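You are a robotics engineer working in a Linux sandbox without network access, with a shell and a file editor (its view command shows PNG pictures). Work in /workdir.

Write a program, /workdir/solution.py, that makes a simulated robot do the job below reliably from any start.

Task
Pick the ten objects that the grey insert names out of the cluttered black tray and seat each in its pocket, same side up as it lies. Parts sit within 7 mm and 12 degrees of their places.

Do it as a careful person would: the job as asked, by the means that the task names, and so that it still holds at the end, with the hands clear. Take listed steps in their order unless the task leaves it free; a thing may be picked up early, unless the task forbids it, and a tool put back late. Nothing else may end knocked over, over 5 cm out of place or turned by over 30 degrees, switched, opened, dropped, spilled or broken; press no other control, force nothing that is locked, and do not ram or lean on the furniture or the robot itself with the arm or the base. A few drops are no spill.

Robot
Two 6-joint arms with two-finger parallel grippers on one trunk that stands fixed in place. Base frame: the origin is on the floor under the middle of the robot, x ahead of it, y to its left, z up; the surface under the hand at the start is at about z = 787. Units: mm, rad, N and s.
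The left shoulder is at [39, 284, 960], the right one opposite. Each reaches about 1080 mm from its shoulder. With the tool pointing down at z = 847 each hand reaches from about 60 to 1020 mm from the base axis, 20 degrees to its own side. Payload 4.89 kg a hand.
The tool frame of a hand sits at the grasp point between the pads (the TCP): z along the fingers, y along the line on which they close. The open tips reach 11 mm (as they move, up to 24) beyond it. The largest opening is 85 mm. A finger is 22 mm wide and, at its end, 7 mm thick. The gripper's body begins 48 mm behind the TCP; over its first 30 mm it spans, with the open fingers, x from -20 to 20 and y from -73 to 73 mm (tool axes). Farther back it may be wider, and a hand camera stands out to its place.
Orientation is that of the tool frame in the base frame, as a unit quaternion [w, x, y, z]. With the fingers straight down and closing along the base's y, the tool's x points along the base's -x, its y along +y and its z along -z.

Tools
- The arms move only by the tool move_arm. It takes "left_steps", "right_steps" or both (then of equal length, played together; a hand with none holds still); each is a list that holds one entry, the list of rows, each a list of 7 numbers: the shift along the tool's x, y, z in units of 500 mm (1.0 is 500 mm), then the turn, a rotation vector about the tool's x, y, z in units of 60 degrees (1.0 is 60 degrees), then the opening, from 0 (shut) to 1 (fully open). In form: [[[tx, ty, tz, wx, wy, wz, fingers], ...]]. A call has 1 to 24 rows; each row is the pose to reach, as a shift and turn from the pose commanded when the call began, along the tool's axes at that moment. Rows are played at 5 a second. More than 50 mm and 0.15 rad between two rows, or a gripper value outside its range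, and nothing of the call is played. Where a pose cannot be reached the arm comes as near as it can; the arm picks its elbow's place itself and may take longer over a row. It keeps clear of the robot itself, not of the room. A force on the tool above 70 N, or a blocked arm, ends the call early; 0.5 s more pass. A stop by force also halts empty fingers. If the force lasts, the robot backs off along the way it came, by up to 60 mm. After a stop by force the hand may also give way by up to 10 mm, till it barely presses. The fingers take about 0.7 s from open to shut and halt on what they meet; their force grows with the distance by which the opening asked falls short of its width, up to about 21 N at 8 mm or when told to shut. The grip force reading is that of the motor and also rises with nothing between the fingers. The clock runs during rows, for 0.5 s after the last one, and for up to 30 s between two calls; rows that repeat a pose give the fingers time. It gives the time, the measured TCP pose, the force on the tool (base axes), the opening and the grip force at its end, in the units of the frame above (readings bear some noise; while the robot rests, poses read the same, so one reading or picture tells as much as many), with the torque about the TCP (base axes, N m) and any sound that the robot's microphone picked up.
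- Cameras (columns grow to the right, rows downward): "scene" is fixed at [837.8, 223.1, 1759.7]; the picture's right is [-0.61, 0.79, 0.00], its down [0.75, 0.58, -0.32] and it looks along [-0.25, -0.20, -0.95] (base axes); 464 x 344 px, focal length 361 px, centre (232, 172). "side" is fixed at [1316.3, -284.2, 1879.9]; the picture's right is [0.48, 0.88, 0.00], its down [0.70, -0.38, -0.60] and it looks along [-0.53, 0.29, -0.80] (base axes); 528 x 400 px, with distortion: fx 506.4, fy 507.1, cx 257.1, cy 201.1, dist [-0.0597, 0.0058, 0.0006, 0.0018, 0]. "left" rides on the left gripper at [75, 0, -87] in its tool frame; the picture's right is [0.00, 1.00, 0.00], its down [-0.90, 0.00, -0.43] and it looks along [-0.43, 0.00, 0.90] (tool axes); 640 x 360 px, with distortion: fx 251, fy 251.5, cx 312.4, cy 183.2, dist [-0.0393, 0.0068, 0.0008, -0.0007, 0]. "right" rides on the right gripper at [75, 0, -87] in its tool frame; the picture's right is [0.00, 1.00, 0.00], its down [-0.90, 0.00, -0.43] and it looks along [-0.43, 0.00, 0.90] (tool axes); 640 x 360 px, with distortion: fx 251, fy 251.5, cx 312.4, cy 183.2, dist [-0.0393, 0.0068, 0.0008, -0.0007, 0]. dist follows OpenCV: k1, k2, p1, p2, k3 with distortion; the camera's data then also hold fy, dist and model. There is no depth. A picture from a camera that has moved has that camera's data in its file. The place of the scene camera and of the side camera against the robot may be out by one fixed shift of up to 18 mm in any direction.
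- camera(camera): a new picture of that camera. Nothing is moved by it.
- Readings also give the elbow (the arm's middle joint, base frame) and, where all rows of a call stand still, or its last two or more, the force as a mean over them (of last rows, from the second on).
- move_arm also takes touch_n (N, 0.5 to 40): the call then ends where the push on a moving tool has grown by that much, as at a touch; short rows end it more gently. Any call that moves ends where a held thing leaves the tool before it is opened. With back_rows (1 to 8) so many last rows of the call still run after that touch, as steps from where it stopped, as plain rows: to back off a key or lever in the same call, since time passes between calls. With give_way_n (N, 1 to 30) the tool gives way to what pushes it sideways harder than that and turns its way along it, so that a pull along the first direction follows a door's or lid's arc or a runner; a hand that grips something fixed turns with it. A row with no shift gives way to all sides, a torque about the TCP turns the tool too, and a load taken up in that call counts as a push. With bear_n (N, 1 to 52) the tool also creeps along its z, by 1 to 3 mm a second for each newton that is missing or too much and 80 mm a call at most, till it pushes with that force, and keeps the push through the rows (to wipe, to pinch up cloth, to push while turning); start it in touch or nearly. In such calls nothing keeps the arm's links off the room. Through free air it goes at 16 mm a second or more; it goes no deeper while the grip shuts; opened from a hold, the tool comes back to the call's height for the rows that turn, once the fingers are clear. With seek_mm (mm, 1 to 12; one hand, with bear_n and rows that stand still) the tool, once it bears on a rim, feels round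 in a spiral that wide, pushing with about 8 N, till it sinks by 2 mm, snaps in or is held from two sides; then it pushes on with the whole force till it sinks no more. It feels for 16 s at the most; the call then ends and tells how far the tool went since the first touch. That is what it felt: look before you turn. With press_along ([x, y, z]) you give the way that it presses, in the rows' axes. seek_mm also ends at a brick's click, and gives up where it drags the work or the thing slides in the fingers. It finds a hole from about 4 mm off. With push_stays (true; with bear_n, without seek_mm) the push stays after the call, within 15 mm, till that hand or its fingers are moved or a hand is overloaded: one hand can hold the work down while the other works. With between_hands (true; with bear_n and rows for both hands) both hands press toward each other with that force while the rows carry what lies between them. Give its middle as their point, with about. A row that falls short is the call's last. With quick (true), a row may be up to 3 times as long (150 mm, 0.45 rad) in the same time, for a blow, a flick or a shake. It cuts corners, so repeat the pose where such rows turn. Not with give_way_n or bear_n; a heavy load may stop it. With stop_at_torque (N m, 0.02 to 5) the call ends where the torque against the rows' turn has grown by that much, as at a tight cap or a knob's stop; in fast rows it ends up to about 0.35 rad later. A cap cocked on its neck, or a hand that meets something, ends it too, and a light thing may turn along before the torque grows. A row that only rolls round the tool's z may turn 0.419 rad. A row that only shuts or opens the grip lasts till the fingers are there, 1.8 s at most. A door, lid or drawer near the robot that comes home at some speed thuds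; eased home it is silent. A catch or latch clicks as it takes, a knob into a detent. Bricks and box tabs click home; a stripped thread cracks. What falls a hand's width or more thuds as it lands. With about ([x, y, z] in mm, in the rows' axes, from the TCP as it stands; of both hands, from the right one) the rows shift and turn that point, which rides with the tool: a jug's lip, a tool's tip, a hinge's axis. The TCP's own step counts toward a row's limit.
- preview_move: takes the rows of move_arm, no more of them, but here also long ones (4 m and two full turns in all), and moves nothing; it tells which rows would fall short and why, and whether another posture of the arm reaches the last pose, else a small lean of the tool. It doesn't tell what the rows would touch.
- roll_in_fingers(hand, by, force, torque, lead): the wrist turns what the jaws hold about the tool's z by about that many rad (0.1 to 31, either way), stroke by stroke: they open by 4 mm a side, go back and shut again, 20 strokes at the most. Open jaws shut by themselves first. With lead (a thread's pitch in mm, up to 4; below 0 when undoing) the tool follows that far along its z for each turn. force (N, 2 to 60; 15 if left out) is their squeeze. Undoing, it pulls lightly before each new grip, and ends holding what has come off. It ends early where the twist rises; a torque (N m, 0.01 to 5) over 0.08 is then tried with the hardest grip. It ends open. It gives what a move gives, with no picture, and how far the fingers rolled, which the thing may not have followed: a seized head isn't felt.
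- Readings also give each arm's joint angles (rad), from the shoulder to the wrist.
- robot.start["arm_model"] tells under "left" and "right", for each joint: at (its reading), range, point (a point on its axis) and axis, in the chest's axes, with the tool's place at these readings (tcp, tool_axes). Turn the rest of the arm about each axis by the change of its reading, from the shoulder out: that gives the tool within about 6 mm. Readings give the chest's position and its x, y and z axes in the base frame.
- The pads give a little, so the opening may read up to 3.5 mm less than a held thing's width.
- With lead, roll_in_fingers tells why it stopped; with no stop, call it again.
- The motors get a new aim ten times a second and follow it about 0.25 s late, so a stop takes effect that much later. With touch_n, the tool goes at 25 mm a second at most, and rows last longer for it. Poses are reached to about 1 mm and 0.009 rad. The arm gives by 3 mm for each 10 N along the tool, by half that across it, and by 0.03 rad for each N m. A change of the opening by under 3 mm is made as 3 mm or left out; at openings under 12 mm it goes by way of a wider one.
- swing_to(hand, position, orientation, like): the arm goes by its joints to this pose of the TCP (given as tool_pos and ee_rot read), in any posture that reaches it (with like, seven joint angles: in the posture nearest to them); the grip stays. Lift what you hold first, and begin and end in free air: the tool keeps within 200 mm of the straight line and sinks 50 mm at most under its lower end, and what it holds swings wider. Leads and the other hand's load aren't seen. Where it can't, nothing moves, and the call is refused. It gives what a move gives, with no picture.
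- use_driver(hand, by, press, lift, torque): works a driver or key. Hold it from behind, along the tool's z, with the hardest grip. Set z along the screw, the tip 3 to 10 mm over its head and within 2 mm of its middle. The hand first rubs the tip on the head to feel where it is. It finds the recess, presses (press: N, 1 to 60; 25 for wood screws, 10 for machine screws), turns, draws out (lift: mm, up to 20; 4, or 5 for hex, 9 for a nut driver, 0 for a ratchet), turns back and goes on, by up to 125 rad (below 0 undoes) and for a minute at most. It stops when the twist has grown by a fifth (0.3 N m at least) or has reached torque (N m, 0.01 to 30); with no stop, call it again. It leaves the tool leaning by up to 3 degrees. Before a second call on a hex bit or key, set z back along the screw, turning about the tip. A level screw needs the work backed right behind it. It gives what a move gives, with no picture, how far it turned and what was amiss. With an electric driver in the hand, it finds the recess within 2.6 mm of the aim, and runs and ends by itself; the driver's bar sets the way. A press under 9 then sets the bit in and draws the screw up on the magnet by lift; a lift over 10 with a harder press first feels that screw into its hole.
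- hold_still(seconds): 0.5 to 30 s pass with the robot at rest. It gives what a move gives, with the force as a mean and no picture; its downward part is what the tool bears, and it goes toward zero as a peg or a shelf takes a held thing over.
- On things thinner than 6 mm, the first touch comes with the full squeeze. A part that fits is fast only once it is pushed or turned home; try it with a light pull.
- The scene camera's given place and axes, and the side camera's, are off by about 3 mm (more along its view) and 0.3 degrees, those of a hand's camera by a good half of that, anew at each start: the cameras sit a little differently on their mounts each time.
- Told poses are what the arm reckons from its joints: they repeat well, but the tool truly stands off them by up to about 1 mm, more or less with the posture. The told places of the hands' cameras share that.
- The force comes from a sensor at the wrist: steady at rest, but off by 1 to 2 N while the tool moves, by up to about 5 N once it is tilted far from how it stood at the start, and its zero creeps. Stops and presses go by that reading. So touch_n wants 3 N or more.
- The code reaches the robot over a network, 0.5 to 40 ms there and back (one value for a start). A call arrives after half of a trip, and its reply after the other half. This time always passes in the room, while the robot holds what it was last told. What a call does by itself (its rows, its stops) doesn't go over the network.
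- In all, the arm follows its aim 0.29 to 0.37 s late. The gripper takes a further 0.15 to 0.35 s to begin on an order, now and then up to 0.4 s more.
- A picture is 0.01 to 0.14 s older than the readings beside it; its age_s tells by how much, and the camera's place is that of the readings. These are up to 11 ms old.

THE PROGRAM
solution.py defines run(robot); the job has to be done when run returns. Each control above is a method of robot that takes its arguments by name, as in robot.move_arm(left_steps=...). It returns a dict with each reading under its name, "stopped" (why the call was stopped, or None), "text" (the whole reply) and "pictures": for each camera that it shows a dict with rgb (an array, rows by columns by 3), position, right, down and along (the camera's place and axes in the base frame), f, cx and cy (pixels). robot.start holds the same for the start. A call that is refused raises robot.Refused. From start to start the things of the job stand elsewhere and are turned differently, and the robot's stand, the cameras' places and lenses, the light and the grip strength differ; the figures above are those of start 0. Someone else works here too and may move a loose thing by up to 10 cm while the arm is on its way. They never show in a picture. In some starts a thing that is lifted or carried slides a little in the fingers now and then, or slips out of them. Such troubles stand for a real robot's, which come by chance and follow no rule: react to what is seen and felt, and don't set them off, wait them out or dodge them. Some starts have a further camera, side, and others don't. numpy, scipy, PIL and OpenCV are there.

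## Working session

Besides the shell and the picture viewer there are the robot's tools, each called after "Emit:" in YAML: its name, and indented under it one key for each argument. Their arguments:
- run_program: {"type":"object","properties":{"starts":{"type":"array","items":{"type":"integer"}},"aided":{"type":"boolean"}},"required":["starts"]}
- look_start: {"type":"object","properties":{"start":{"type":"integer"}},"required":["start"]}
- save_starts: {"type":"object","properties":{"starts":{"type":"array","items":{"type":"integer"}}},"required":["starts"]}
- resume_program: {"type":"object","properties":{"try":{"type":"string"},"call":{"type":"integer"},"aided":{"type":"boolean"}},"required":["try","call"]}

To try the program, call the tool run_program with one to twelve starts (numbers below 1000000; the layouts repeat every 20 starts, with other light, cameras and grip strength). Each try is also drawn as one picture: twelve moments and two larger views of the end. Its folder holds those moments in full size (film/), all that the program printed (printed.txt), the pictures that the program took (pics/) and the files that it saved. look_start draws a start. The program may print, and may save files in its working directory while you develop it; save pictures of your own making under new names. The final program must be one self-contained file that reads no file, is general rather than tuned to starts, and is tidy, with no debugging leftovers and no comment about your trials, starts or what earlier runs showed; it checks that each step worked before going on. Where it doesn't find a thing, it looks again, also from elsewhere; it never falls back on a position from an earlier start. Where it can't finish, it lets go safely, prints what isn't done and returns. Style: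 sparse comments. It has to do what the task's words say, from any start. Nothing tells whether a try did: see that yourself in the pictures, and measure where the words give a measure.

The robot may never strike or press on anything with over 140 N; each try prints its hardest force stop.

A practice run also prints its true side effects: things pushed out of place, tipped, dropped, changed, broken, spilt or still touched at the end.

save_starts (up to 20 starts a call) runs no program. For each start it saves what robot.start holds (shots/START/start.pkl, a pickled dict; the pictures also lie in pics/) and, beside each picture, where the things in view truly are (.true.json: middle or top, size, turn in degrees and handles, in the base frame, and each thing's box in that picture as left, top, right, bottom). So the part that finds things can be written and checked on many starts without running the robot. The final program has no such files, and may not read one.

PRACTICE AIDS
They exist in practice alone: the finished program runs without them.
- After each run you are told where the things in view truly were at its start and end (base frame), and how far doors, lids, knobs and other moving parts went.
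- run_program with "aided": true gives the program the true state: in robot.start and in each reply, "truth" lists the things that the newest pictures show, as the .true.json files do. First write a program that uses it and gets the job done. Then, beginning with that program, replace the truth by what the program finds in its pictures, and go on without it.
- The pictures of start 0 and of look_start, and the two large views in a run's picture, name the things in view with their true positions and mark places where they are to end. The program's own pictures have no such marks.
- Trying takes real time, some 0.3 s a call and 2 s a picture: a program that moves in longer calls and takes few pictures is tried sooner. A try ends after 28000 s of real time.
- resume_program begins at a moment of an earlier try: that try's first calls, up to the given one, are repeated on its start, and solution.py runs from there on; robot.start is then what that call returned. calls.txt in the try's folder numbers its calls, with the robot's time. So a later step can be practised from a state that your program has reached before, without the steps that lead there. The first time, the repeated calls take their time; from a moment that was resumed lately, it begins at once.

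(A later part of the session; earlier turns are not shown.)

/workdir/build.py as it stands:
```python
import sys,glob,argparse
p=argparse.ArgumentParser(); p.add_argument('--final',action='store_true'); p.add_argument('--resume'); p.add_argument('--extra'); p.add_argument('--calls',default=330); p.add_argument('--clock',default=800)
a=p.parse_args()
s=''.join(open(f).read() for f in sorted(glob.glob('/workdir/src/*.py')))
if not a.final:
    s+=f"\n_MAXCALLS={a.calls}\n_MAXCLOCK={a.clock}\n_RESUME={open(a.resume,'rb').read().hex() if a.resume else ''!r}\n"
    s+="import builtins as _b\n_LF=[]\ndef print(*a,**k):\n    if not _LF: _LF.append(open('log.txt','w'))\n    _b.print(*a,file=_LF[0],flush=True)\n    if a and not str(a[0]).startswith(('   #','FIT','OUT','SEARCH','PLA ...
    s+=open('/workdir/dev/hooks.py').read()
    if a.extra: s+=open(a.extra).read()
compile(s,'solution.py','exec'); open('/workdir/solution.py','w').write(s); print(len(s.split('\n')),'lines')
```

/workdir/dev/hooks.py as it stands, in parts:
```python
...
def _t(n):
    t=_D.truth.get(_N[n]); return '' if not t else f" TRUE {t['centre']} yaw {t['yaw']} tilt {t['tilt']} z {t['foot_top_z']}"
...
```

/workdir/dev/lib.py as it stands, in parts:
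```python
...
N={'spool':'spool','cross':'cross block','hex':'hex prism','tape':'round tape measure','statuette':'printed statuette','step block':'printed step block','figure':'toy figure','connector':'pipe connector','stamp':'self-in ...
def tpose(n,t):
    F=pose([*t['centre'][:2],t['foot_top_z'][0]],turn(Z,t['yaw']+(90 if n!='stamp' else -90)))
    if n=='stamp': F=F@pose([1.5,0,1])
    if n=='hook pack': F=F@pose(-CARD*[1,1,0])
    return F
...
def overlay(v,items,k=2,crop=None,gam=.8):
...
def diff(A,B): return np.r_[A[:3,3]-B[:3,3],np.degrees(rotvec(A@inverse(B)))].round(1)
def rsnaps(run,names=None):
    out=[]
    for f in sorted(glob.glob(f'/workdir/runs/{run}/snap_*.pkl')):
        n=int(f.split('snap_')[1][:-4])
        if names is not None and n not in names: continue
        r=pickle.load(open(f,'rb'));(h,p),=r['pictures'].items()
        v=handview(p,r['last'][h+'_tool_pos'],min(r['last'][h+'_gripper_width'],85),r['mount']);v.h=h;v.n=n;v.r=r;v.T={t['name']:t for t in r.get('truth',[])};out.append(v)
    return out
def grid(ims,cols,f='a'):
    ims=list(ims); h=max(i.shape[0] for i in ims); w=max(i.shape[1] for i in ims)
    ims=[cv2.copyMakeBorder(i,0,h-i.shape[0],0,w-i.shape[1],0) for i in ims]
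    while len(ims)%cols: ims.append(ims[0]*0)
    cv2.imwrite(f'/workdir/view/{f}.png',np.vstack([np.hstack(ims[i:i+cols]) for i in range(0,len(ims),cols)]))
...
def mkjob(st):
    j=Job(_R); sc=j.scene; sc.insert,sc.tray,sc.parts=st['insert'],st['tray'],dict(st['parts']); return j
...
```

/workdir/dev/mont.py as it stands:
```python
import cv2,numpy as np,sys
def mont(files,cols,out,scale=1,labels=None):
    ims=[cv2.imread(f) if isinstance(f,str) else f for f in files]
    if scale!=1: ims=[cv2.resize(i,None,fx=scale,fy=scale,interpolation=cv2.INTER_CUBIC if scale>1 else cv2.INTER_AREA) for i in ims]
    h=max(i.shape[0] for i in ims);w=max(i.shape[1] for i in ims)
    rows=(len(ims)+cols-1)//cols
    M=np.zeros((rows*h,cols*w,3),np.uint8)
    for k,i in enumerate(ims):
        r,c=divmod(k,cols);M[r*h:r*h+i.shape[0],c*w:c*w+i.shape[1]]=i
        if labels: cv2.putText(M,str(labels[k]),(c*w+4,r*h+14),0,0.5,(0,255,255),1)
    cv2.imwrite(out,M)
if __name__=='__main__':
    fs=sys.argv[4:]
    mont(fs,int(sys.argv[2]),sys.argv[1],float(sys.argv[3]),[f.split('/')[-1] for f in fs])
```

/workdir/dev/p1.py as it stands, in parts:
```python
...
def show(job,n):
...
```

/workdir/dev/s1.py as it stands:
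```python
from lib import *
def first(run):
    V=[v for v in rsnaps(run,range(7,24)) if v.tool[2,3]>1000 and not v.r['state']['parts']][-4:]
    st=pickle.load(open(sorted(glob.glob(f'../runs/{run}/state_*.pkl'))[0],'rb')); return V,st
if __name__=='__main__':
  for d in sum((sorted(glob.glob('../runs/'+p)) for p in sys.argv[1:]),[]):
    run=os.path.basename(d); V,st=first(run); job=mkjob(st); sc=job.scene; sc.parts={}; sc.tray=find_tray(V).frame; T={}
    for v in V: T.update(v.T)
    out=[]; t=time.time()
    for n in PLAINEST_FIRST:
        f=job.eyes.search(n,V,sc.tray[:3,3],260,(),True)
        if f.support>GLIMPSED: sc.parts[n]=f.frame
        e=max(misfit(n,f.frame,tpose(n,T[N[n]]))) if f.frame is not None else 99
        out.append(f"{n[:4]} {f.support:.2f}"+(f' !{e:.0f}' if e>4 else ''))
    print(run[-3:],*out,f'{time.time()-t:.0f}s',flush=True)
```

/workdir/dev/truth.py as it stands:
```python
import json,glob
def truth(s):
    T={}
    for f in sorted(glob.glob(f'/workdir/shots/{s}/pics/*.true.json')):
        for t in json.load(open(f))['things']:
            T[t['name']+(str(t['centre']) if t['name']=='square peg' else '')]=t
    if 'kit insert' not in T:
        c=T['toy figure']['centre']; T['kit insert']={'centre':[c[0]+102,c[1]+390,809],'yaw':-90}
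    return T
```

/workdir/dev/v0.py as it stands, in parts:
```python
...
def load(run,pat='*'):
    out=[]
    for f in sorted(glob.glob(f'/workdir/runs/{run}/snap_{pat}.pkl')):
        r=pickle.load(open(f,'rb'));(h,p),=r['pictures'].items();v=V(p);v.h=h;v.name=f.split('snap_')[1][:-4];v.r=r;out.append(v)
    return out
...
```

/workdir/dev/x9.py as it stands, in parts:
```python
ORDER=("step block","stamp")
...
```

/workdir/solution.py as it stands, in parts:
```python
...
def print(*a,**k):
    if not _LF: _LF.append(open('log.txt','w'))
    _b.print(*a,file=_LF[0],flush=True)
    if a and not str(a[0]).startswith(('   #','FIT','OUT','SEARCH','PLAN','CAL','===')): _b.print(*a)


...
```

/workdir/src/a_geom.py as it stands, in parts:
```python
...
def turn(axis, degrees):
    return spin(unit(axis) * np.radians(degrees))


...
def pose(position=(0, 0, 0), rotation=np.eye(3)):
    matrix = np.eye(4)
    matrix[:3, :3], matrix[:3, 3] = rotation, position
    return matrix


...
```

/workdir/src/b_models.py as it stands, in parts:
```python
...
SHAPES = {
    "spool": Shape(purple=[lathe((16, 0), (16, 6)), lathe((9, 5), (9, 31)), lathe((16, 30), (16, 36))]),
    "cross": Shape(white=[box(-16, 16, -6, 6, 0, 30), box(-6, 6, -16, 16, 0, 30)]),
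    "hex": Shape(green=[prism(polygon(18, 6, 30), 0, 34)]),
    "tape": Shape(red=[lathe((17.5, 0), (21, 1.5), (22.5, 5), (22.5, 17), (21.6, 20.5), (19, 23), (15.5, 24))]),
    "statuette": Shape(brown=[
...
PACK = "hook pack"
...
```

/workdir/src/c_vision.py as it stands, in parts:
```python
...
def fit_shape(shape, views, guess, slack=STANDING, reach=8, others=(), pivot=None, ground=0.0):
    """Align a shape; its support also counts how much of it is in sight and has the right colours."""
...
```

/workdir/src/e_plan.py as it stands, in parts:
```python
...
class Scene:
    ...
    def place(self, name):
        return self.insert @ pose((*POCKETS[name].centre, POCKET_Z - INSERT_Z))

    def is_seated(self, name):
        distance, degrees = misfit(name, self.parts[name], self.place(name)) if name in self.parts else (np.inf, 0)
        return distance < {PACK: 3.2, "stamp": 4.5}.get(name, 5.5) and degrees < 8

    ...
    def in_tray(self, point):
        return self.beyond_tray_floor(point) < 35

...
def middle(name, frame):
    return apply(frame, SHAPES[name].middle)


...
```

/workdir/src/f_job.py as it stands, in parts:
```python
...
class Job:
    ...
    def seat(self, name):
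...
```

```bash
cd /workdir/dev && grep "CAL\|OUT" ../runs/025_start1005/log.txt | head -12; for r in ../runs/021_*; do echo == $r; grep -v "^   #\|^OUT" $r/log.txt | grep -i "pack" | grep -v "^FIT\|^PLAN" | cut -c1-170 | tail -n +3; done; cat > p9.py <<'E'
from p1 import *
for run,k in (('020_start100',80),('020_start104',113)):
    L=pickle.load(open(f'../runs/{run}/fits.pkl','rb')); F=[l[4] for l in L if l[1]==PACK][-1]
    job=mkjob(rsnaps(run,[k])[0].r['state']); job.eyes.bare_spot=job.eyes.table_spot; sc=job.scene; sc.parts[PACK]=F
    print(run,{n:middle(n,f).round() for n,f in sc.parts.items() if sc.in_tray(f[:3,3])}); show(job,PACK)
    for n in ORDER[:8]: sc.parts[n]=sc.place(n)
    sc.parts[PACK]=F; show(job,PACK)
E
timeout 300 python p9.py
```

```text
OUT insert s0.46 [897.5 369.9 819.   -0.   -0.    0.2]
OUT tray s0.41 [932.3 -26.5 862.   -0.    0.    0.2]
OUT tray s0.40 [ 932.5  -26.   862.    -0.     0.  -179.7]
OUT insert s0.86 [894.2 371.1 819.    0.   -0.    0.2]
OUT fingers s0.81 [ 516.2 -150.2  943.2   -0.   115.3   -0.1]
CAL right True [-0.7  0.5  0.8 -0.   0.  -0.1]
OUT fingers s0.85 [518.  151.3 944.4  -0.3 115.2  -0.1]
CAL left True [ 1.2 -0.4  2.  -0.  -0.   0. ]
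OUT tray s0.77 [921.8 -11.9 862.   -0.1   0.    0.7]
OUT tray s0.60 [928.7 -12.2 862.    0.    0.  177.5]
OUT insert s0.94 [891.3 370.7 819.1  -0.    0.    0.3]
OUT insert s0.94 [891.3 370.7 819.1  -0.    0.    0.3]
== ../runs/021_start100
hook pack: DROP 5/18
SEARCH hook pack v[118, 120] s0.91 [649.   45.4 803.   -0.   -0.  -13.2] 0.7s TRUE [646.0, 45.0, 821.0] yaw -103.0 tilt 0 z [803.0, 838.0]
SEARCH hook pack v[118, 120, 122, 124] s0.88 [649.1  45.4 803.   -0.   -0.  -13.2] 0.4s TRUE [646.0, 45.0, 821.0] yaw -103.0 tilt 0 z [803.0, 838.0]
hook pack: DROP 11/13
SEARCH hook pack v[135, 137] s0.77 [818.6 377.  819.3 -33.8   0.4   1.6] 3.8s TRUE [816.0, 385.0, 835.0] yaw -88.0 tilt 33 z [794.0, 875.0]
=== hook pack SEATED
== ../runs/021_start101
hook pack: DROP 4/18
SEARCH hook pack v[133, 135] s0.84 [669.3  -5.5 811.3  -3.1  14.8 -22.2] 0.6s TRUE [671.0, -6.0, 830.0] yaw -112.0 tilt 16 z [795.0, 865.0]
SEARCH hook pack v[133, 135, 137, 139] s0.82 [669.1  -5.3 811.6  -2.5  14.8 -22.3] 0.3s TRUE [671.0, -6.0, 830.0] yaw -112.0 tilt 16 z [795.0, 865.0]
hook pack: DROP 0/13
SEARCH hook pack v[150, 152] s0.87 [659.7 -54.4 803.   -0.   -0.  -86.3] 0.6s TRUE [658.0, -52.0, 821.0] yaw -176.0 tilt 0 z [803.0, 838.0]
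SEARCH hook pack v[150, 152, 154, 156] s0.86 [659.3 -54.5 803.   -0.   -0.  -86.3] 0.3s TRUE [658.0, -52.0, 821.0] yaw -176.0 tilt 0 z [803.0, 838.0]
=== hook pack SEATED
== ../runs/021_start102
hook pack: DROP 5/18
SEARCH hook pack v[148, 150] s0.85 [716.4  24.  812.2  -2.4  16.1 -14.6] 0.6s TRUE [719.0, 24.0, 830.0] yaw -105.0 tilt 16 z [795.0, 865.0]
SEARCH hook pack v[148, 150, 152, 154] s0.84 [716.3  24.1 812.1  -2.2  15.9 -14.9] 0.3s TRUE [719.0, 24.0, 830.0] yaw -105.0 tilt 16 z [795.0, 865.0]
hook pack: DROP 5/20
SEARCH hook pack v[186, 188] s0.83 [517.1 182.1 787.   -0.    0.  -32.9] 0.6s TRUE [514.0, 183.0, 805.0] yaw -123.0 tilt 0 z [787.0, 823.0]
SEARCH hook pack v[186, 188, 190, 192] s0.83 [517.  182.1 787.   -0.   -0.  -32.9] 0.3s TRUE [514.0, 183.0, 805.0] yaw -123.0 tilt 0 z [787.0, 823.0]
=== hook pack SEATED
== ../runs/021_start103
hook pack: DROP 3/18
SEARCH hook pack v[132, 134] s0.86 [ 554.7 -177.   803.    -0.    -0.   -43.2] 1.0s TRUE [552.0, -176.0, 821.0] yaw -133.0 tilt 0 z [803.0, 839.0]
SEARCH hook pack v[132, 134, 136, 138] s0.85 [ 554.9 -176.9  803.    -0.    -0.   -43.2] 0.3s TRUE [552.0, -176.0, 821.0] yaw -133.0 tilt 0 z [803.0, 839.0]
hook pack: DROP 10/14
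SEARCH hook pack v[150, 152] s0.71 [662.6 135.5 821.4  13.8  -4.5 -34.5] 3.4s TRUE [657.0, 132.0, 840.0] yaw -125.0 tilt 14 z [811.0, 869.0]
SEARCH hook pack v[150, 152, 154, 156] s0.75 [662.4 135.8 822.2  14.3  -4.4 -34.6] 5.0s TRUE [657.0, 132.0, 840.0] yaw -125.0 tilt 14 z [811.0, 869.0]
=== hook pack SEATED
== ../runs/021_start104
hook pack: DROP 4/18
SEARCH hook pack v[150, 152] s0.86 [ 704.  -145.   803.    -0.    -0.   -33.5] 0.8s TRUE [703.0, -146.0, 821.0] yaw -123.0 tilt 0 z [803.0, 838.0]
SEARCH hook pack v[150, 152, 155, 157] s0.83 [ 704.9 -145.7  803.    -0.    -0.   -33.4] 0.3s TRUE [703.0, -146.0, 821.0] yaw -123.0 tilt 0 z [803.0, 838.0]
hook pack: the right hand did not get there
SEARCH hook pack v[174, 176] s0.83 [ 768.7 -193.8  803.     0.    -0.   -38. ] 0.6s TRUE [766.0, -193.0, 821.0] yaw -128.0 tilt 1 z [802.0, 840.0]
SEARCH hook pack v[174, 176, 178, 180] s0.82 [ 768.7 -193.7  803.     0.    -0.   -38. ] 0.4s TRUE [766.0, -193.0, 821.0] yaw -128.0 tilt 1 z [802.0, 840.0]
hook pack: DROP 12/14
SEARCH hook pack v[192, 194] s0.76 [840.8 261.2 817.7 -10.1  21.6 -47.7] 3.8s TRUE [846.0, 262.0, 836.0] yaw -136.0 tilt 22 z [793.0, 879.0]
=== hook pack SEATED
== ../runs/021_start110
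hook pack: DROP 5/18
SEARCH hook pack v[121, 123] s0.90 [568.6 -76.3 812.2  -2.8  15.6 -16.3] 1.0s TRUE [571.0, -77.0, 830.0] yaw -106.0 tilt 16 z [795.0, 864.0]
SEARCH hook pack v[121, 123, 125, 127] s0.85 [568.6 -76.2 812.3  -2.7  15.6 -16.2] 0.3s TRUE [571.0, -77.0, 830.0] yaw -106.0 tilt 16 z [795.0, 864.0]
hook pack: DROP 3/14
SEARCH hook pack v[138, 140] s0.75 [ 615.1 -129.4  803.    -0.     0.    28.9] 5.2s TRUE [614.0, -132.0, 821.0] yaw -61.0 tilt 0 z [803.0, 838.0]
SEARCH hook pack v[138, 140, 142, 144] s0.77 [ 615.1 -129.5  803.    -0.    -0.    28.9] 5.1s TRUE [614.0, -132.0, 821.0] yaw -61.0 tilt 0 z [803.0, 838.0]
=== hook pack SEATED
020_start100 {'hex': array([666.,  82., 820.]), 'spool': array([667.,  18., 821.]), 'statuette': array([853.,  90., 847.]), 'connector': array([ 786., -224.,  828.]), 'cross': array([626.,  51., 818.]), 'hook pack': array([694., -62., 821.])}
hook pack   7.4 left  grip28 tilt 0>0 yaw -23>-60 op 63 side [0. 0.] gnd 15.2 1.9s STAGE up [ 0.  0. -1.]
hook pack   6.0 right grip28 tilt 56>54 yaw 120>90 op 63 side [0. 0.] gnd 7.3 0.4s STAGE up [0.9 0.  0.3]
hook pack   5.1 right grip14 tilt 20>90 yaw -0>30 op 29 side [-0. -0.] gnd 86.7 4.8s STAGE up [0. 0. 1.]
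hook pack   1.3 left  grip0 tilt 45>45 yaw 30>90 op 36 side [-0.  0.] gnd 12.5 0.0s 
hook pack   7.4 left  grip28 tilt 0>0 yaw -23>-60 op 63 side [0. 0.] gnd 15.2 0.4s STAGE up [ 0.  0. -1.]
hook pack   6.0 right grip28 tilt 56>54 yaw 120>90 op 63 side [0. 0.] gnd 7.3 0.4s STAGE up [0.9 0.  0.3]
hook pack   5.1 right grip14 tilt 20>90 yaw -0>30 op 29 side [-0. -0.] gnd 86.7 4.8s STAGE up [0. 0. 1.]
hook pack   1.3 left  grip0 tilt 45>45 yaw 30>90 op 36 side [-0.  0.] gnd 12.5 0.0s 
020_start104 {'hex': array([716., -69., 820.]), 'spool': array([ 716., -132.,  821.]), 'statuette': array([903., -61., 847.]), 'connector': array([ 836., -375.,  828.]), 'cross': array([ 675., -100.,  818.]), 'hook pack': array([ 767., -148.,  831.])}
hook pack   7.8 right grip28 tilt 1>8 yaw -16>-30 op 63 side [ 24. -10.] gnd 23.2 0.6s STAGE up [ 0.  0. -1.]
hook pack   6.3 right grip28 tilt 56>54 yaw 150>60 op 63 side [0. 0.] gnd 7.3 0.4s STAGE up [0.9 0.  0.3]
hook pack   5.3 right grip14 tilt 20>90 yaw -30>30 op 29 side [-0. -0.] gnd 86.7 3.9s STAGE up [0. 0. 1.]
hook pack   1.3 left  grip0 tilt 45>45 yaw 30>90 op 36 side [-0.  0.] gnd 12.5 0.0s 
hook pack   7.8 right grip28 tilt 1>8 yaw -16>-30 op 63 side [0. 0.] gnd 23.2 0.4s STAGE up [ 0.  0. -1.]
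hook pack   6.3 right grip28 tilt 56>54 yaw 150>60 op 63 side [0. 0.] gnd 7.3 0.5s STAGE up [0.9 0.  0.3]
hook pack   5.3 right grip14 tilt 20>90 yaw -30>30 op 29 side [-0. -0.] gnd 86.7 3.9s STAGE up [0. 0. 1.]
hook pack   1.3 left  grip0 tilt 45>45 yaw 30>90 op 36 side [-0.  0.] gnd 12.5 0.0s 
```

```bash
cd /workdir/dev && python - <<'E'
from s1 import *
V,st=first('025_start1005'); T={}
for v in V: T.update(v.T)
for n in ('hex','spool','statuette','figure'):
    for vs in (V[:2],V[2:]):
        f=fit_shape(SHAPES[n],vs,st['parts'][n]); print(n,vs[0].h,round(f.support,2),diff(f.frame,tpose(n,T[N[n]]))[:3])
for run,k in (('020_start100',80),('020_start104',113)):
    s=rsnaps(run,[k])[0].r['state']; L=pickle.load(open(f'../runs/{run}/fits.pkl','rb')); F=[l[4] for l in L if l[1]==PACK][-1]
    s['parts'].pop(PACK,None); s['last_seen'][PACK]=np.r_[middle(PACK,F)[:2],819]; pickle.dump(s,open(f'../runs/{run}/flip.pkl','wb'))
E
cat > x10.py <<'E'
def _CUSTOM(robot):
    j=Job(robot); j.seat(PACK); print(j.scene.is_seated(PACK),_t(PACK))
    if not j.scene.is_seated(PACK): j.seat(PACK); print(j.scene.is_seated(PACK),_t(PACK))
E
cd .. && python build.py --extra dev/x10.py --resume runs/020_start100/flip.pkl --calls 200
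```

```text
hex right 0.82 [-2.3 -1.7  0. ]
hex left 0.78 [1.6 0.4 0. ]
spool right 0.76 [-2.2 -1.3  0. ]
spool left 0.9 [ 2.1 -0.3  0. ]
statuette right 0.66 [-3.8 -1.3 -0. ]
statuette left 0.78 [2.1 0.7 0. ]
figure right 0.75 [-1.8 -0.9 -0.2]
figure left 0.76 [ 1.6 -0.7 -0.2]
2116 lines
```

Emit:
resume_program:
  try: "020_start100"
  call: 80
  aided: true

```text
start 100: the program ran to its end; ended at 630 s after 195 calls; force stops 0; side effects: hook pack broken; picture: runs/026_start100/film.png
truly, at the start (base frame, mm): toy figure middle [688.0, -70.0, 824.0], turned -93.0 degrees; printed step block middle [667.0, -150.0, 840.0], turned -94.0 degrees; wall hook pack middle [790.0, -156.0, 821.0], turned -119.0 degrees; pipe connector middle [787.0, -225.0, 828.0], turned -90.0 degrees; self-inking stamp middle [661.0, -201.0, 821.0], turned 89.0 degrees; round tape measure middle [738.0, -114.0, 815.0], turned -90.0 degrees; hex prism middle [667.0, 81.0, 820.0], turned 0.0 degrees; spool middle [667.0, 18.0, 821.0], turned -90.0 degrees; cross block middle [626.0, 50.0, 818.0], turned -90.0 degrees; printed statuette middle [853.0, 89.0, 846.0], turned -90.0 degrees; kit insert middle [790.0, 320.0, 809.0], turned -90.0 degrees; square peg middle [530.0, 452.0, 822.0], turned -78.0 degrees; stamp grip middle [675.0, -202.0, 820.0], slid to -0.0 (shut 0.0, open 11.0); square peg middle [455.0, 456.0, 822.0], turned -84.0 degrees; square peg middle [380.0, 460.0, 822.0], turned -90.0 degrees; felt sample tile middle [662.0, 609.0, 791.0], turned -84.0 degrees
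truly, at the end (base frame, mm): toy figure middle [679.0, 248.0, 827.0], turned -90.0 degrees; printed step block middle [659.0, 359.0, 843.0], turned -90.0 degrees; wall hook pack middle [460.0, 7.0, 805.0], turned -150.0 degrees; pipe connector middle [787.0, -225.0, 828.0], turned -90.0 degrees; self-inking stamp middle [821.0, 222.0, 824.0], turned 90.0 degrees; round tape measure middle [795.0, 313.0, 818.0], turned -92.0 degrees; hex prism middle [667.0, 81.0, 820.0], turned 0.0 degrees; spool middle [662.0, 31.0, 821.0], turned -106.0 degrees; cross block middle [626.0, 50.0, 818.0], turned -90.0 degrees; printed statuette middle [853.0, 89.0, 846.0], turned -90.0 degrees; magnet pack middle [773.0, -1.0, 809.0], turned -70.0 degrees; dish brush middle [798.0, 3.0, 841.0], turned -76.0 degrees; picking tray middle [819.0, -64.0, 831.0], turned -90.0 degrees; felt pad box middle [852.0, -30.0, 817.0], turned -72.0 degrees; stamp grip middle [835.0, 222.0, 823.0], slid to -0.0 (shut 0.0, open 11.0); square peg middle [530.0, 452.0, 822.0], turned -78.0 degrees
truly, parts that move: stamp grip slides from 0 (shut) to 11 (open) mm: -0 at the start, -0 to -0 on the way, -0 at the end
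hook pack: the fingers did not get round it
hook pack: the fingers did not get round it
hook pack: the fingers did not get round it
hook pack: the fingers did not get round it
False  TRUE [441.0, 1.0, 805.0] yaw -150.0 tilt 180 z [787.0, 823.0]
hook pack: the fingers did not get round it
hook pack: it was not found
False  TRUE [460.0, 7.0, 805.0] yaw -150.0 tilt 180 z [787.0, 823.0]
real 802s calls 195
```

```bash
cd /workdir; ls runs/026_start100 | grep -v snap; ls runs/020_start100 | grep -v snap; grep -v "^OUT" runs/026_start100/log.txt | grep -v "travel<look\|park<" | cut -c1-220 | head -70
```

```text
calls.txt
film
film.png
fits.pkl
log.txt
pics
printed.txt
solution.py
state_000.pkl
state_107.pkl
calls.txt
film
film.png
fits.pkl
flip.pkl
log.txt
pics
printed.txt
solution.py
state_017.pkl
state_028.pkl
state_039.pkl
state_050.pkl
state_062.pkl
=== hook pack call 0 real 170s
SEARCH hook pack v[2, 4] s0.82 [691.5 -59.  839.   36.5 176.3   0. ] 2.0s TRUE [694.0, -62.0, 821.0] yaw -113.0 tilt 179 z [803.0, 840.0]
PLAN hook pack cost 7.4 left grip[ 4.5  3.5 18.1] tilt 0 yaw -23 op 63 side [0. 0. 0.] goal [428.5   2.9 823.   90.  155.9   0. ]
   #8 192s l travel<approach n20 [686.3, -54.1, 934.2] w63.2 g0.1 F[-0.6, 0.3, 0.7] 
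FIT approach hook pack v[9] s0.86 at [694.8 -62.5 821. ] [ 36.3 176.3  -0. ] d[ 1.6 -1.2  0.  -0.  -0.   0.1] TRUE [694.0, -62.0, 821.0] yaw -113.0 tilt 179 z [803.0, 840.0]
   #10 197s l feel<grasp n21 [690.8, -55.4, 836.7] w63.2 g0.0 F[-0.2, -0.2, 0.5] 
   #11 199s l set_opening<grasp n3 [691.2, -55.2, 837.7] w41.2 g35.6 F[-0.2, 0.0, 3.3]  heard: crack
   #12 201s l transfer<seat n6 [691.1, -54.9, 938.0] w40.8 g34.4 F[-0.5, -0.1, -0.4] 
   #13 204s l hover<deliver n11 [429.0, 6.8, 924.8] w40.8 g34.2 F[0.1, 0.0, 0.0] 
FIT in_hand hook pack v[14] s0.31 at [428.   -1.7 908.3] [ 90.6 155.2  -0.2] d[ 0.2 -0.5  0.2 -0.4 -0.4 -0.8] TRUE [427.0, -1.0, 908.0] yaw -151.0 tilt 179 z [890.0, 927.0]
FIT in_hand hook pack v[14] s0.70 at [430.   -5.1 888.8] [ 90.1 154.2  -0.2] d[  1.8  -3.7 -19.4  -1.   -1.4  -0.9] TRUE [427.0, -1.0, 908.0] yaw -151.0 tilt 179 z [890.0, 927.0]
FIT in_hand hook pack v[14] s0.70 at [430.   -5.1 888.7] [ 90.2 154.2  -0.4] d[  2.   -3.7 -12.5  -1.   -1.2  -0.9] TRUE [427.0, -1.0, 908.0] yaw -151.0 tilt 179 z [890.0, 927.0]
FIT in_hand hook pack v[14] s0.72 at [430.1  -5.3 888.2] [ 90.9 155.3   0.8] d[  0.2  -0.9 -15.4 -12.7  -8.   -1. ] TRUE [427.0, -1.0, 908.0] yaw -151.0 tilt 179 z [890.0, 927.0]
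FIT in_hand hook pack v[14] s0.78 at [427.9  -1.6 896.3] [ 85.7 146.1  -8.6] d[  0.5  -1.  -10.1   2.7   1.1  -1.1] TRUE [427.0, -1.0, 908.0] yaw -151.0 tilt 179 z [890.0, 927.0]
FIT in_hand hook pack v[14] s0.43 at [429.5  -4.2 882.9] [ -79.2 -136.2  -18.4] d[  1.7  -3.5 -18.8  -4.   -3.1  -0.8] TRUE [427.0, -1.0, 908.0] yaw -151.0 tilt 179 z [890.0, 927.0]
FIT in_hand hook pack v[14] s0.80 at [427.9  -1.5 895.9] [ 85.5 145.7  -9.1] d[ 2.5 -4.4 -9.9 15.2  8.3 -1.1] TRUE [427.0, -1.0, 908.0] yaw -151.0 tilt 179 z [890.0, 927.0]
   #15 209s l feel<lower n20 [433.6, 2.7, 833.2] w40.8 g34.5 F[-0.1, 0.3, 1.0] 
   #16 211s l set_opening<let_go n3 [433.5, 2.7, 833.2] w50.8 g0.1 F[0.0, 0.4, 0.8] 
   #17 213s l let_go<transfer n7 [440.1, -9.2, 934.9] w50.8 g0.1 F[-0.1, 0.1, 0.0] 
FIT check hook pack v[18] s0.71 at [424.7  -3.7 805.2] [ 89.9 155.2  -0.3] d[-3.9 -3.5  0.2 -0.5 -0.4 -0.2] TRUE [429.0, -1.0, 805.0] yaw -150.0 tilt 180 z [787.0, 823.0]
PLAN hook pack cost 5.9 right grip[ 4.5  3.5 18.1] tilt 56 yaw 120 op 63 side [0. 0. 0.] goal [430.  132.2 829.8 -54.3 -54.3 -77.6]
   #22 225s r travel<approach n24 [379.2, -75.2, 1069.1] w63.2 g0.0 F[-0.5, 0.7, 1.8] 
   #23 228s r travel<approach n8 [419.0, 16.1, 935.8] w63.2 g0.0 F[-0.8, 0.6, 1.8] 
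FIT approach hook pack v[24] s0.65 at [423.7  -2.6 805.2] [ 89.9 155.2  -0.3] d[-0.9  1.1 -0.  -0.  -0.   0. ] TRUE [429.0, -1.0, 805.0] yaw -150.0 tilt 180 z [787.0, 823.0]
   #25 233s r feel<grasp n24 [418.3, 17.1, 823.3] w63.2 g0.2 F[-0.4, 0.5, 2.7] 
   #26 234s r feel<grasp n2 [418.4, 17.1, 814.2] w63.2 g0.0 F[-0.5, 0.7, 2.5] 
   #27 236s r set_opening<grasp n3 [418.4, 17.2, 814.4] w40.0 g36.7 F[-0.5, 0.8, 2.8] 
   #28 238s r set_opening<grasp n3 [418.2, 17.3, 813.6] w63.6 g0.1 F[-0.4, 0.6, 2.3] 
hook pack: the fingers did not get round it
SEARCH hook pack v[32, 34] s0.43 [439.8   4.1 810.5  50.4 -31.4 -53.6] 3.9s TRUE [425.0, -4.0, 805.0] yaw -150.0 tilt 180 z [787.0, 823.0]
SEARCH hook pack v[32, 34, 36, 38] s0.37 [438.7   3.9 813.8  53.3 -33.  -52.8] 5.6s TRUE [425.0, -4.0, 805.0] yaw -150.0 tilt 180 z [787.0, 823.0]
SEARCH hook pack v[40, 42, 44, 46, 49, 51] s0.55 [ 431.2    3.3  823.   -90.1 -155.8    0. ] 13.2s TRUE [425.0, -4.0, 805.0] yaw -150.0 tilt 180 z [787.0, 823.0]
SEARCH hook pack v[53, 55] s0.56 [ 433.2    2.2  823.   -89.7 -156.1    0. ] 5.1s TRUE [425.0, -4.0, 805.0] yaw -150.0 tilt 180 z [787.0, 823.0]
SEARCH hook pack v[53, 55, 57, 59] s0.56 [ 433.1    2.3  823.   -89.8 -156.     0. ] 5.5s TRUE [425.0, -4.0, 805.0] yaw -150.0 tilt 180 z [787.0, 823.0]
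PLAN hook pack cost 8.4 right grip[ 4.5  3.5 18.1] tilt 56 yaw 120 op 63 side [0. 0. 0.] goal [430.  132.2 829.8 -54.3 -54.3 -77.6]
   #63 327s r travel<approach n24 [386.1, -72.4, 1070.2] w63.2 g0.1 F[-0.9, 0.2, 1.4] 
   #64 329s r travel<approach n8 [427.5, 19.2, 935.2] w63.2 g0.0 F[-0.6, 0.7, 1.9] 
FIT approach hook pack v[65] s0.63 at [431.6   0.1 805. ] [ -89.7 -156.     0. ] d[-1.5  0.7  0.  -0.  -0.   0.1] TRUE [425.0, -4.0, 805.0] yaw -150.0 tilt 180 z [787.0, 823.0]
   #66 335s r feel<grasp n24 [426.9, 19.7, 823.8] w63.2 g0.1 F[-0.1, 0.3, 1.7] 
   #67 336s r feel<grasp n2 [425.6, 19.8, 813.9] w63.2 g0.1 F[-0.6, 0.3, 2.0] 
   #68 338s r set_opening<grasp n3 [425.6, 20.0, 814.1] w39.2 g39.6 F[-0.9, -0.3, 4.8] 
   #69 340s r set_opening<grasp n3 [425.9, 19.9, 813.2] w62.8 g0.1 F[-0.8, 0.3, 1.8] 
hook pack: the fingers did not get round it
SEARCH hook pack v[73, 75] s0.57 [ 439.3    5.6  823.   -89.4 -156.2    0. ] 3.3s TRUE [433.0, -2.0, 805.0] yaw -150.0 tilt 180 z [787.0, 823.0]
SEARCH hook pack v[73, 75, 77, 79] s0.57 [ 439.4    5.7  823.   -89.4 -156.2    0. ] 5.8s TRUE [433.0, -2.0, 805.0] yaw -150.0 tilt 180 z [787.0, 823.0]
PLAN hook pack cost 10.9 right grip[ 4.5  3.5 18.1] tilt 56 yaw 120 op 63 side [0. 0. 0.] goal [430.  132.2 829.8 -54.3 -54.3 -77.6]
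   #82 371s r travel<approach n24 [434.4, 22.4, 941.7] w63.2 g0.0 F[-0.8, 0.8, 2.0] 
   #83 373s r travel<approach n4 [434.1, 22.9, 935.0] w63.2 g0.0 F[-0.8, 0.6, 2.1] 
FIT approach hook pack v[84] s0.62 at [439.9   3.1 805. ] [ -89.4 -156.2    0. ] d[ 0.5  0.3  0.  -0.  -0.  -0. ] TRUE [433.0, -2.0, 805.0] yaw -150.0 tilt 180 z [787.0, 823.0]
   #85 378s r feel<grasp n24 [434.2, 22.4, 823.1] w63.2 g0.1 F[-1.0, 1.0, 2.4] 
   #86 379s r feel<grasp n2 [434.1, 22.5, 813.3] w63.2 g0.1 F[-1.2, 0.6, 2.1] 
   #87 381s r set_opening<grasp n3 [434.0, 22.6, 813.7] w38.4 g40.5 F[-1.0, 0.7, 2.8] 
   #88 383s r set_opening<grasp n3 [434.0, 22.7, 813.7] w62.8 g0.0 F[-1.0, 0.6, 2.3] 
hook pack: the fingers did not get round it
SEARCH hook pack v[92, 94] s0.56 [ 448.4    9.   823.   -89.3 -156.3    0. ] 4.0s TRUE [441.0, 1.0, 805.0] yaw -150.0 tilt 180 z [787.0, 823.0]
SEARCH hook pack v[92, 94, 96, 98] s0.56 [ 448.4    9.   823.   -89.3 -156.3    0. ] 5.6s TRUE [441.0, 1.0, 805.0] yaw -150.0 tilt 180 z [787.0, 823.0]
PLAN hook pack cost 13.7 right grip[ 4.5  3.5 18.1] tilt 56 yaw 121 op 63 side [0. 0. 0.] goal [ 430.  -167.8  829.8  -54.3  -54.3  -77.6]
   #101 415s r travel<approach n24 [443.5, 25.5, 941.7] w62.8 g0.1 F[-0.5, 0.6, 2.5] 
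   #102 417s r travel<approach n4 [442.4, 26.1, 935.1] w62.8 g0.1 F[-0.7, 0.6, 2.1] 
FIT approach hook pack v[103] s0.59 at [449.1   6.2 805. ] [ -89.3 -156.3    0. ] d[ 0.7  0.1  0.  -0.  -0.  -0. ] TRUE [441.0, 1.0, 805.0] yaw -150.0 tilt 180 z [787.0, 823.0]
   #104 422s r feel<grasp n24 [443.5, 26.1, 822.7] w62.8 g0.0 F[-1.0, 0.4, 2.5] 
   #105 423s r feel<grasp n2 [443.0, 26.4, 813.9] w62.8 g0.0 F[-0.7, 0.3, 2.1] 
   #106 425s r set_opening<grasp n3 [443.0, 26.5, 814.0] w38.4 g40.3 F[-0.6, 0.4, 2.3] 
   #107 427s r set_opening<grasp n3 [443.0, 26.4, 814.0] w62.8 g0.2 F[-0.6, 0.4, 2.1] 
hook pack: the fingers did not get round it
=== hook pack NOT SEATED
False  TRUE [441.0, 1.0, 805.0] yaw -150.0 tilt 180 z [787.0, 823.0]
=== hook pack call 107 real 513s
SEARCH hook pack v[111, 113] s0.24 [449.7  30.1 838.  -41.6 165.2 -24.1] 6.3s TRUE [451.0, 4.0, 805.0] yaw -150.0 tilt 180 z [787.0, 823.0]
   #114 446s r travel<calibrate n6 [408.1, -150.5, 940.1] w85.2 g0.2 F[-0.5, -0.1, -0.1] 
```

View /workdir/runs/026_start100/film.png

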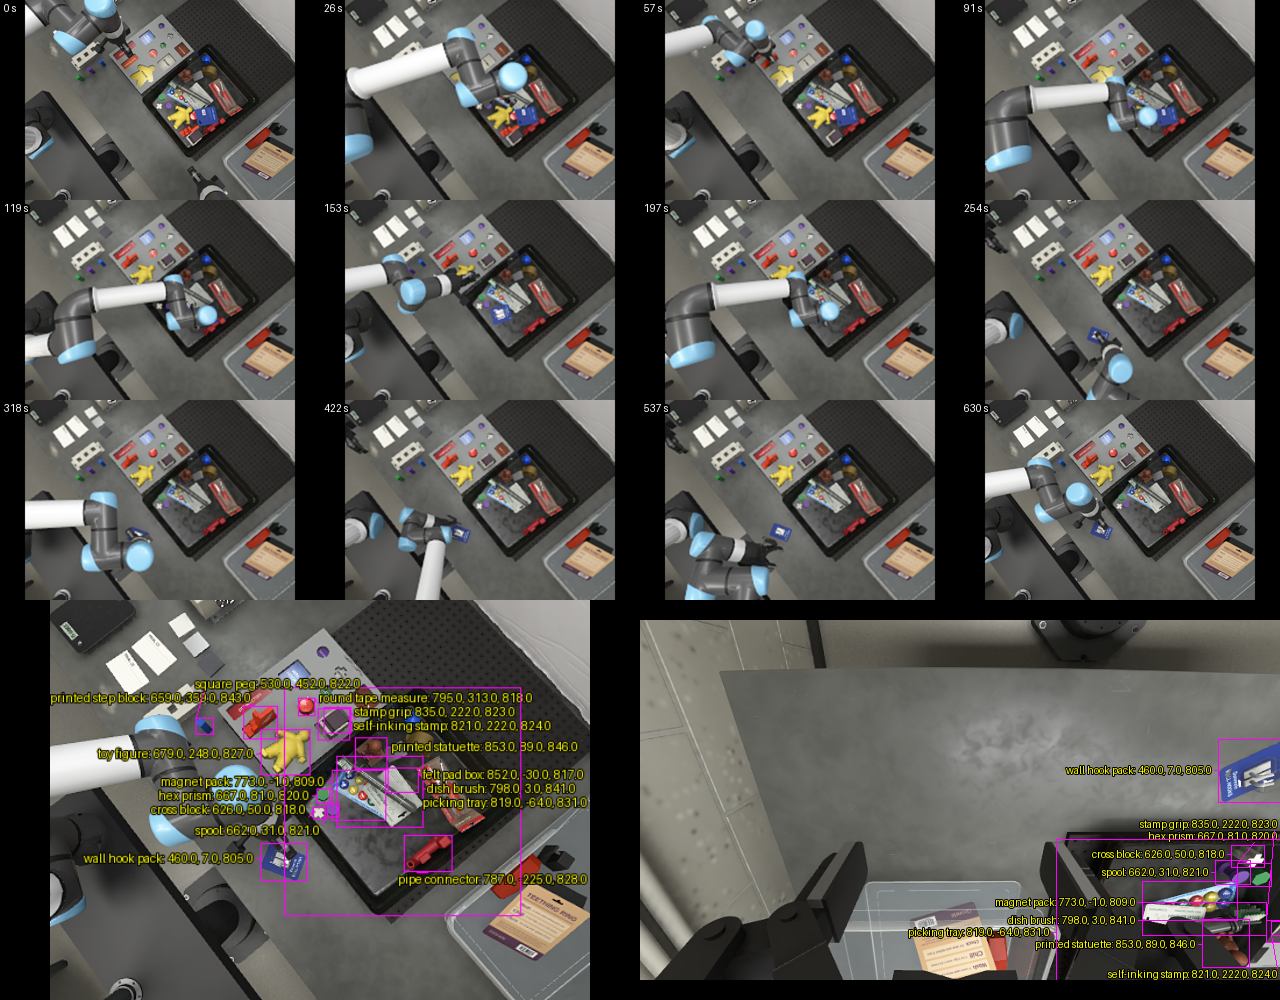

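```bash
cd /workdir/dev && cat > v10.py <<'E'
from lib import *
run='026_start100'; ims=[]
L=pickle.load(open(f'../runs/{run}/fits.pkl','rb'))
for k in (4,9,14,18,24,32,34,59):
    v=rsnaps(run,[k])[0]; t=v.T[N[PACK]]
    R=turn(Z,t['yaw']+90)@turn(Y,180); F=pose(np.array(t['centre'])-R@SHAPES[PACK].middle,R)
    ims.append(overlay(v,[(SHAPES[PACK],F)],k=2,crop=110))
grid(ims,4)
E
python v10.py; cat u2.py; python u2.py 2>&1 | cut -c1-200 | tail -50
```

```text
import glob,re,sys
for f in sorted(glob.glob(f'/workdir/runs/{sys.argv[1]}/log.txt')):
    L=open(f).read().split('\n')
    for i,l in enumerate(L):
        if l.startswith('   #') and 'left the tool' in l:
            g=[k for k in L[:i] if 'set_opening<grasp' in k or 'set_opening<pinch' in k]
            n=[k for k in L[:i] if k.startswith('PLAN')][-1][5:].split(' cost')[0]
            s=[k for k in L[i:] if k.startswith('SEARCH '+n) and 'TRUE' in k]
            t=lambda k:int(k.split()[1][:-1])
            print(f.split('/')[3],n,'dt',t(l)-t(g[-1]) if g else None,l.split()[3],l.split()[4],re.search(r'row \d+',l).group(0),re.search(r'\[.*?\]',l).group(0),s[0].split('TRUE')[1] if s else '')
Traceback (most recent call last):
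  File "/workdir/dev/u2.py", line 2, in <module>
    for f in sorted(glob.glob(f'/workdir/runs/{sys.argv[1]}/log.txt')):
                                               ~~~~~~~~^^^
IndexError: list index out of range
```

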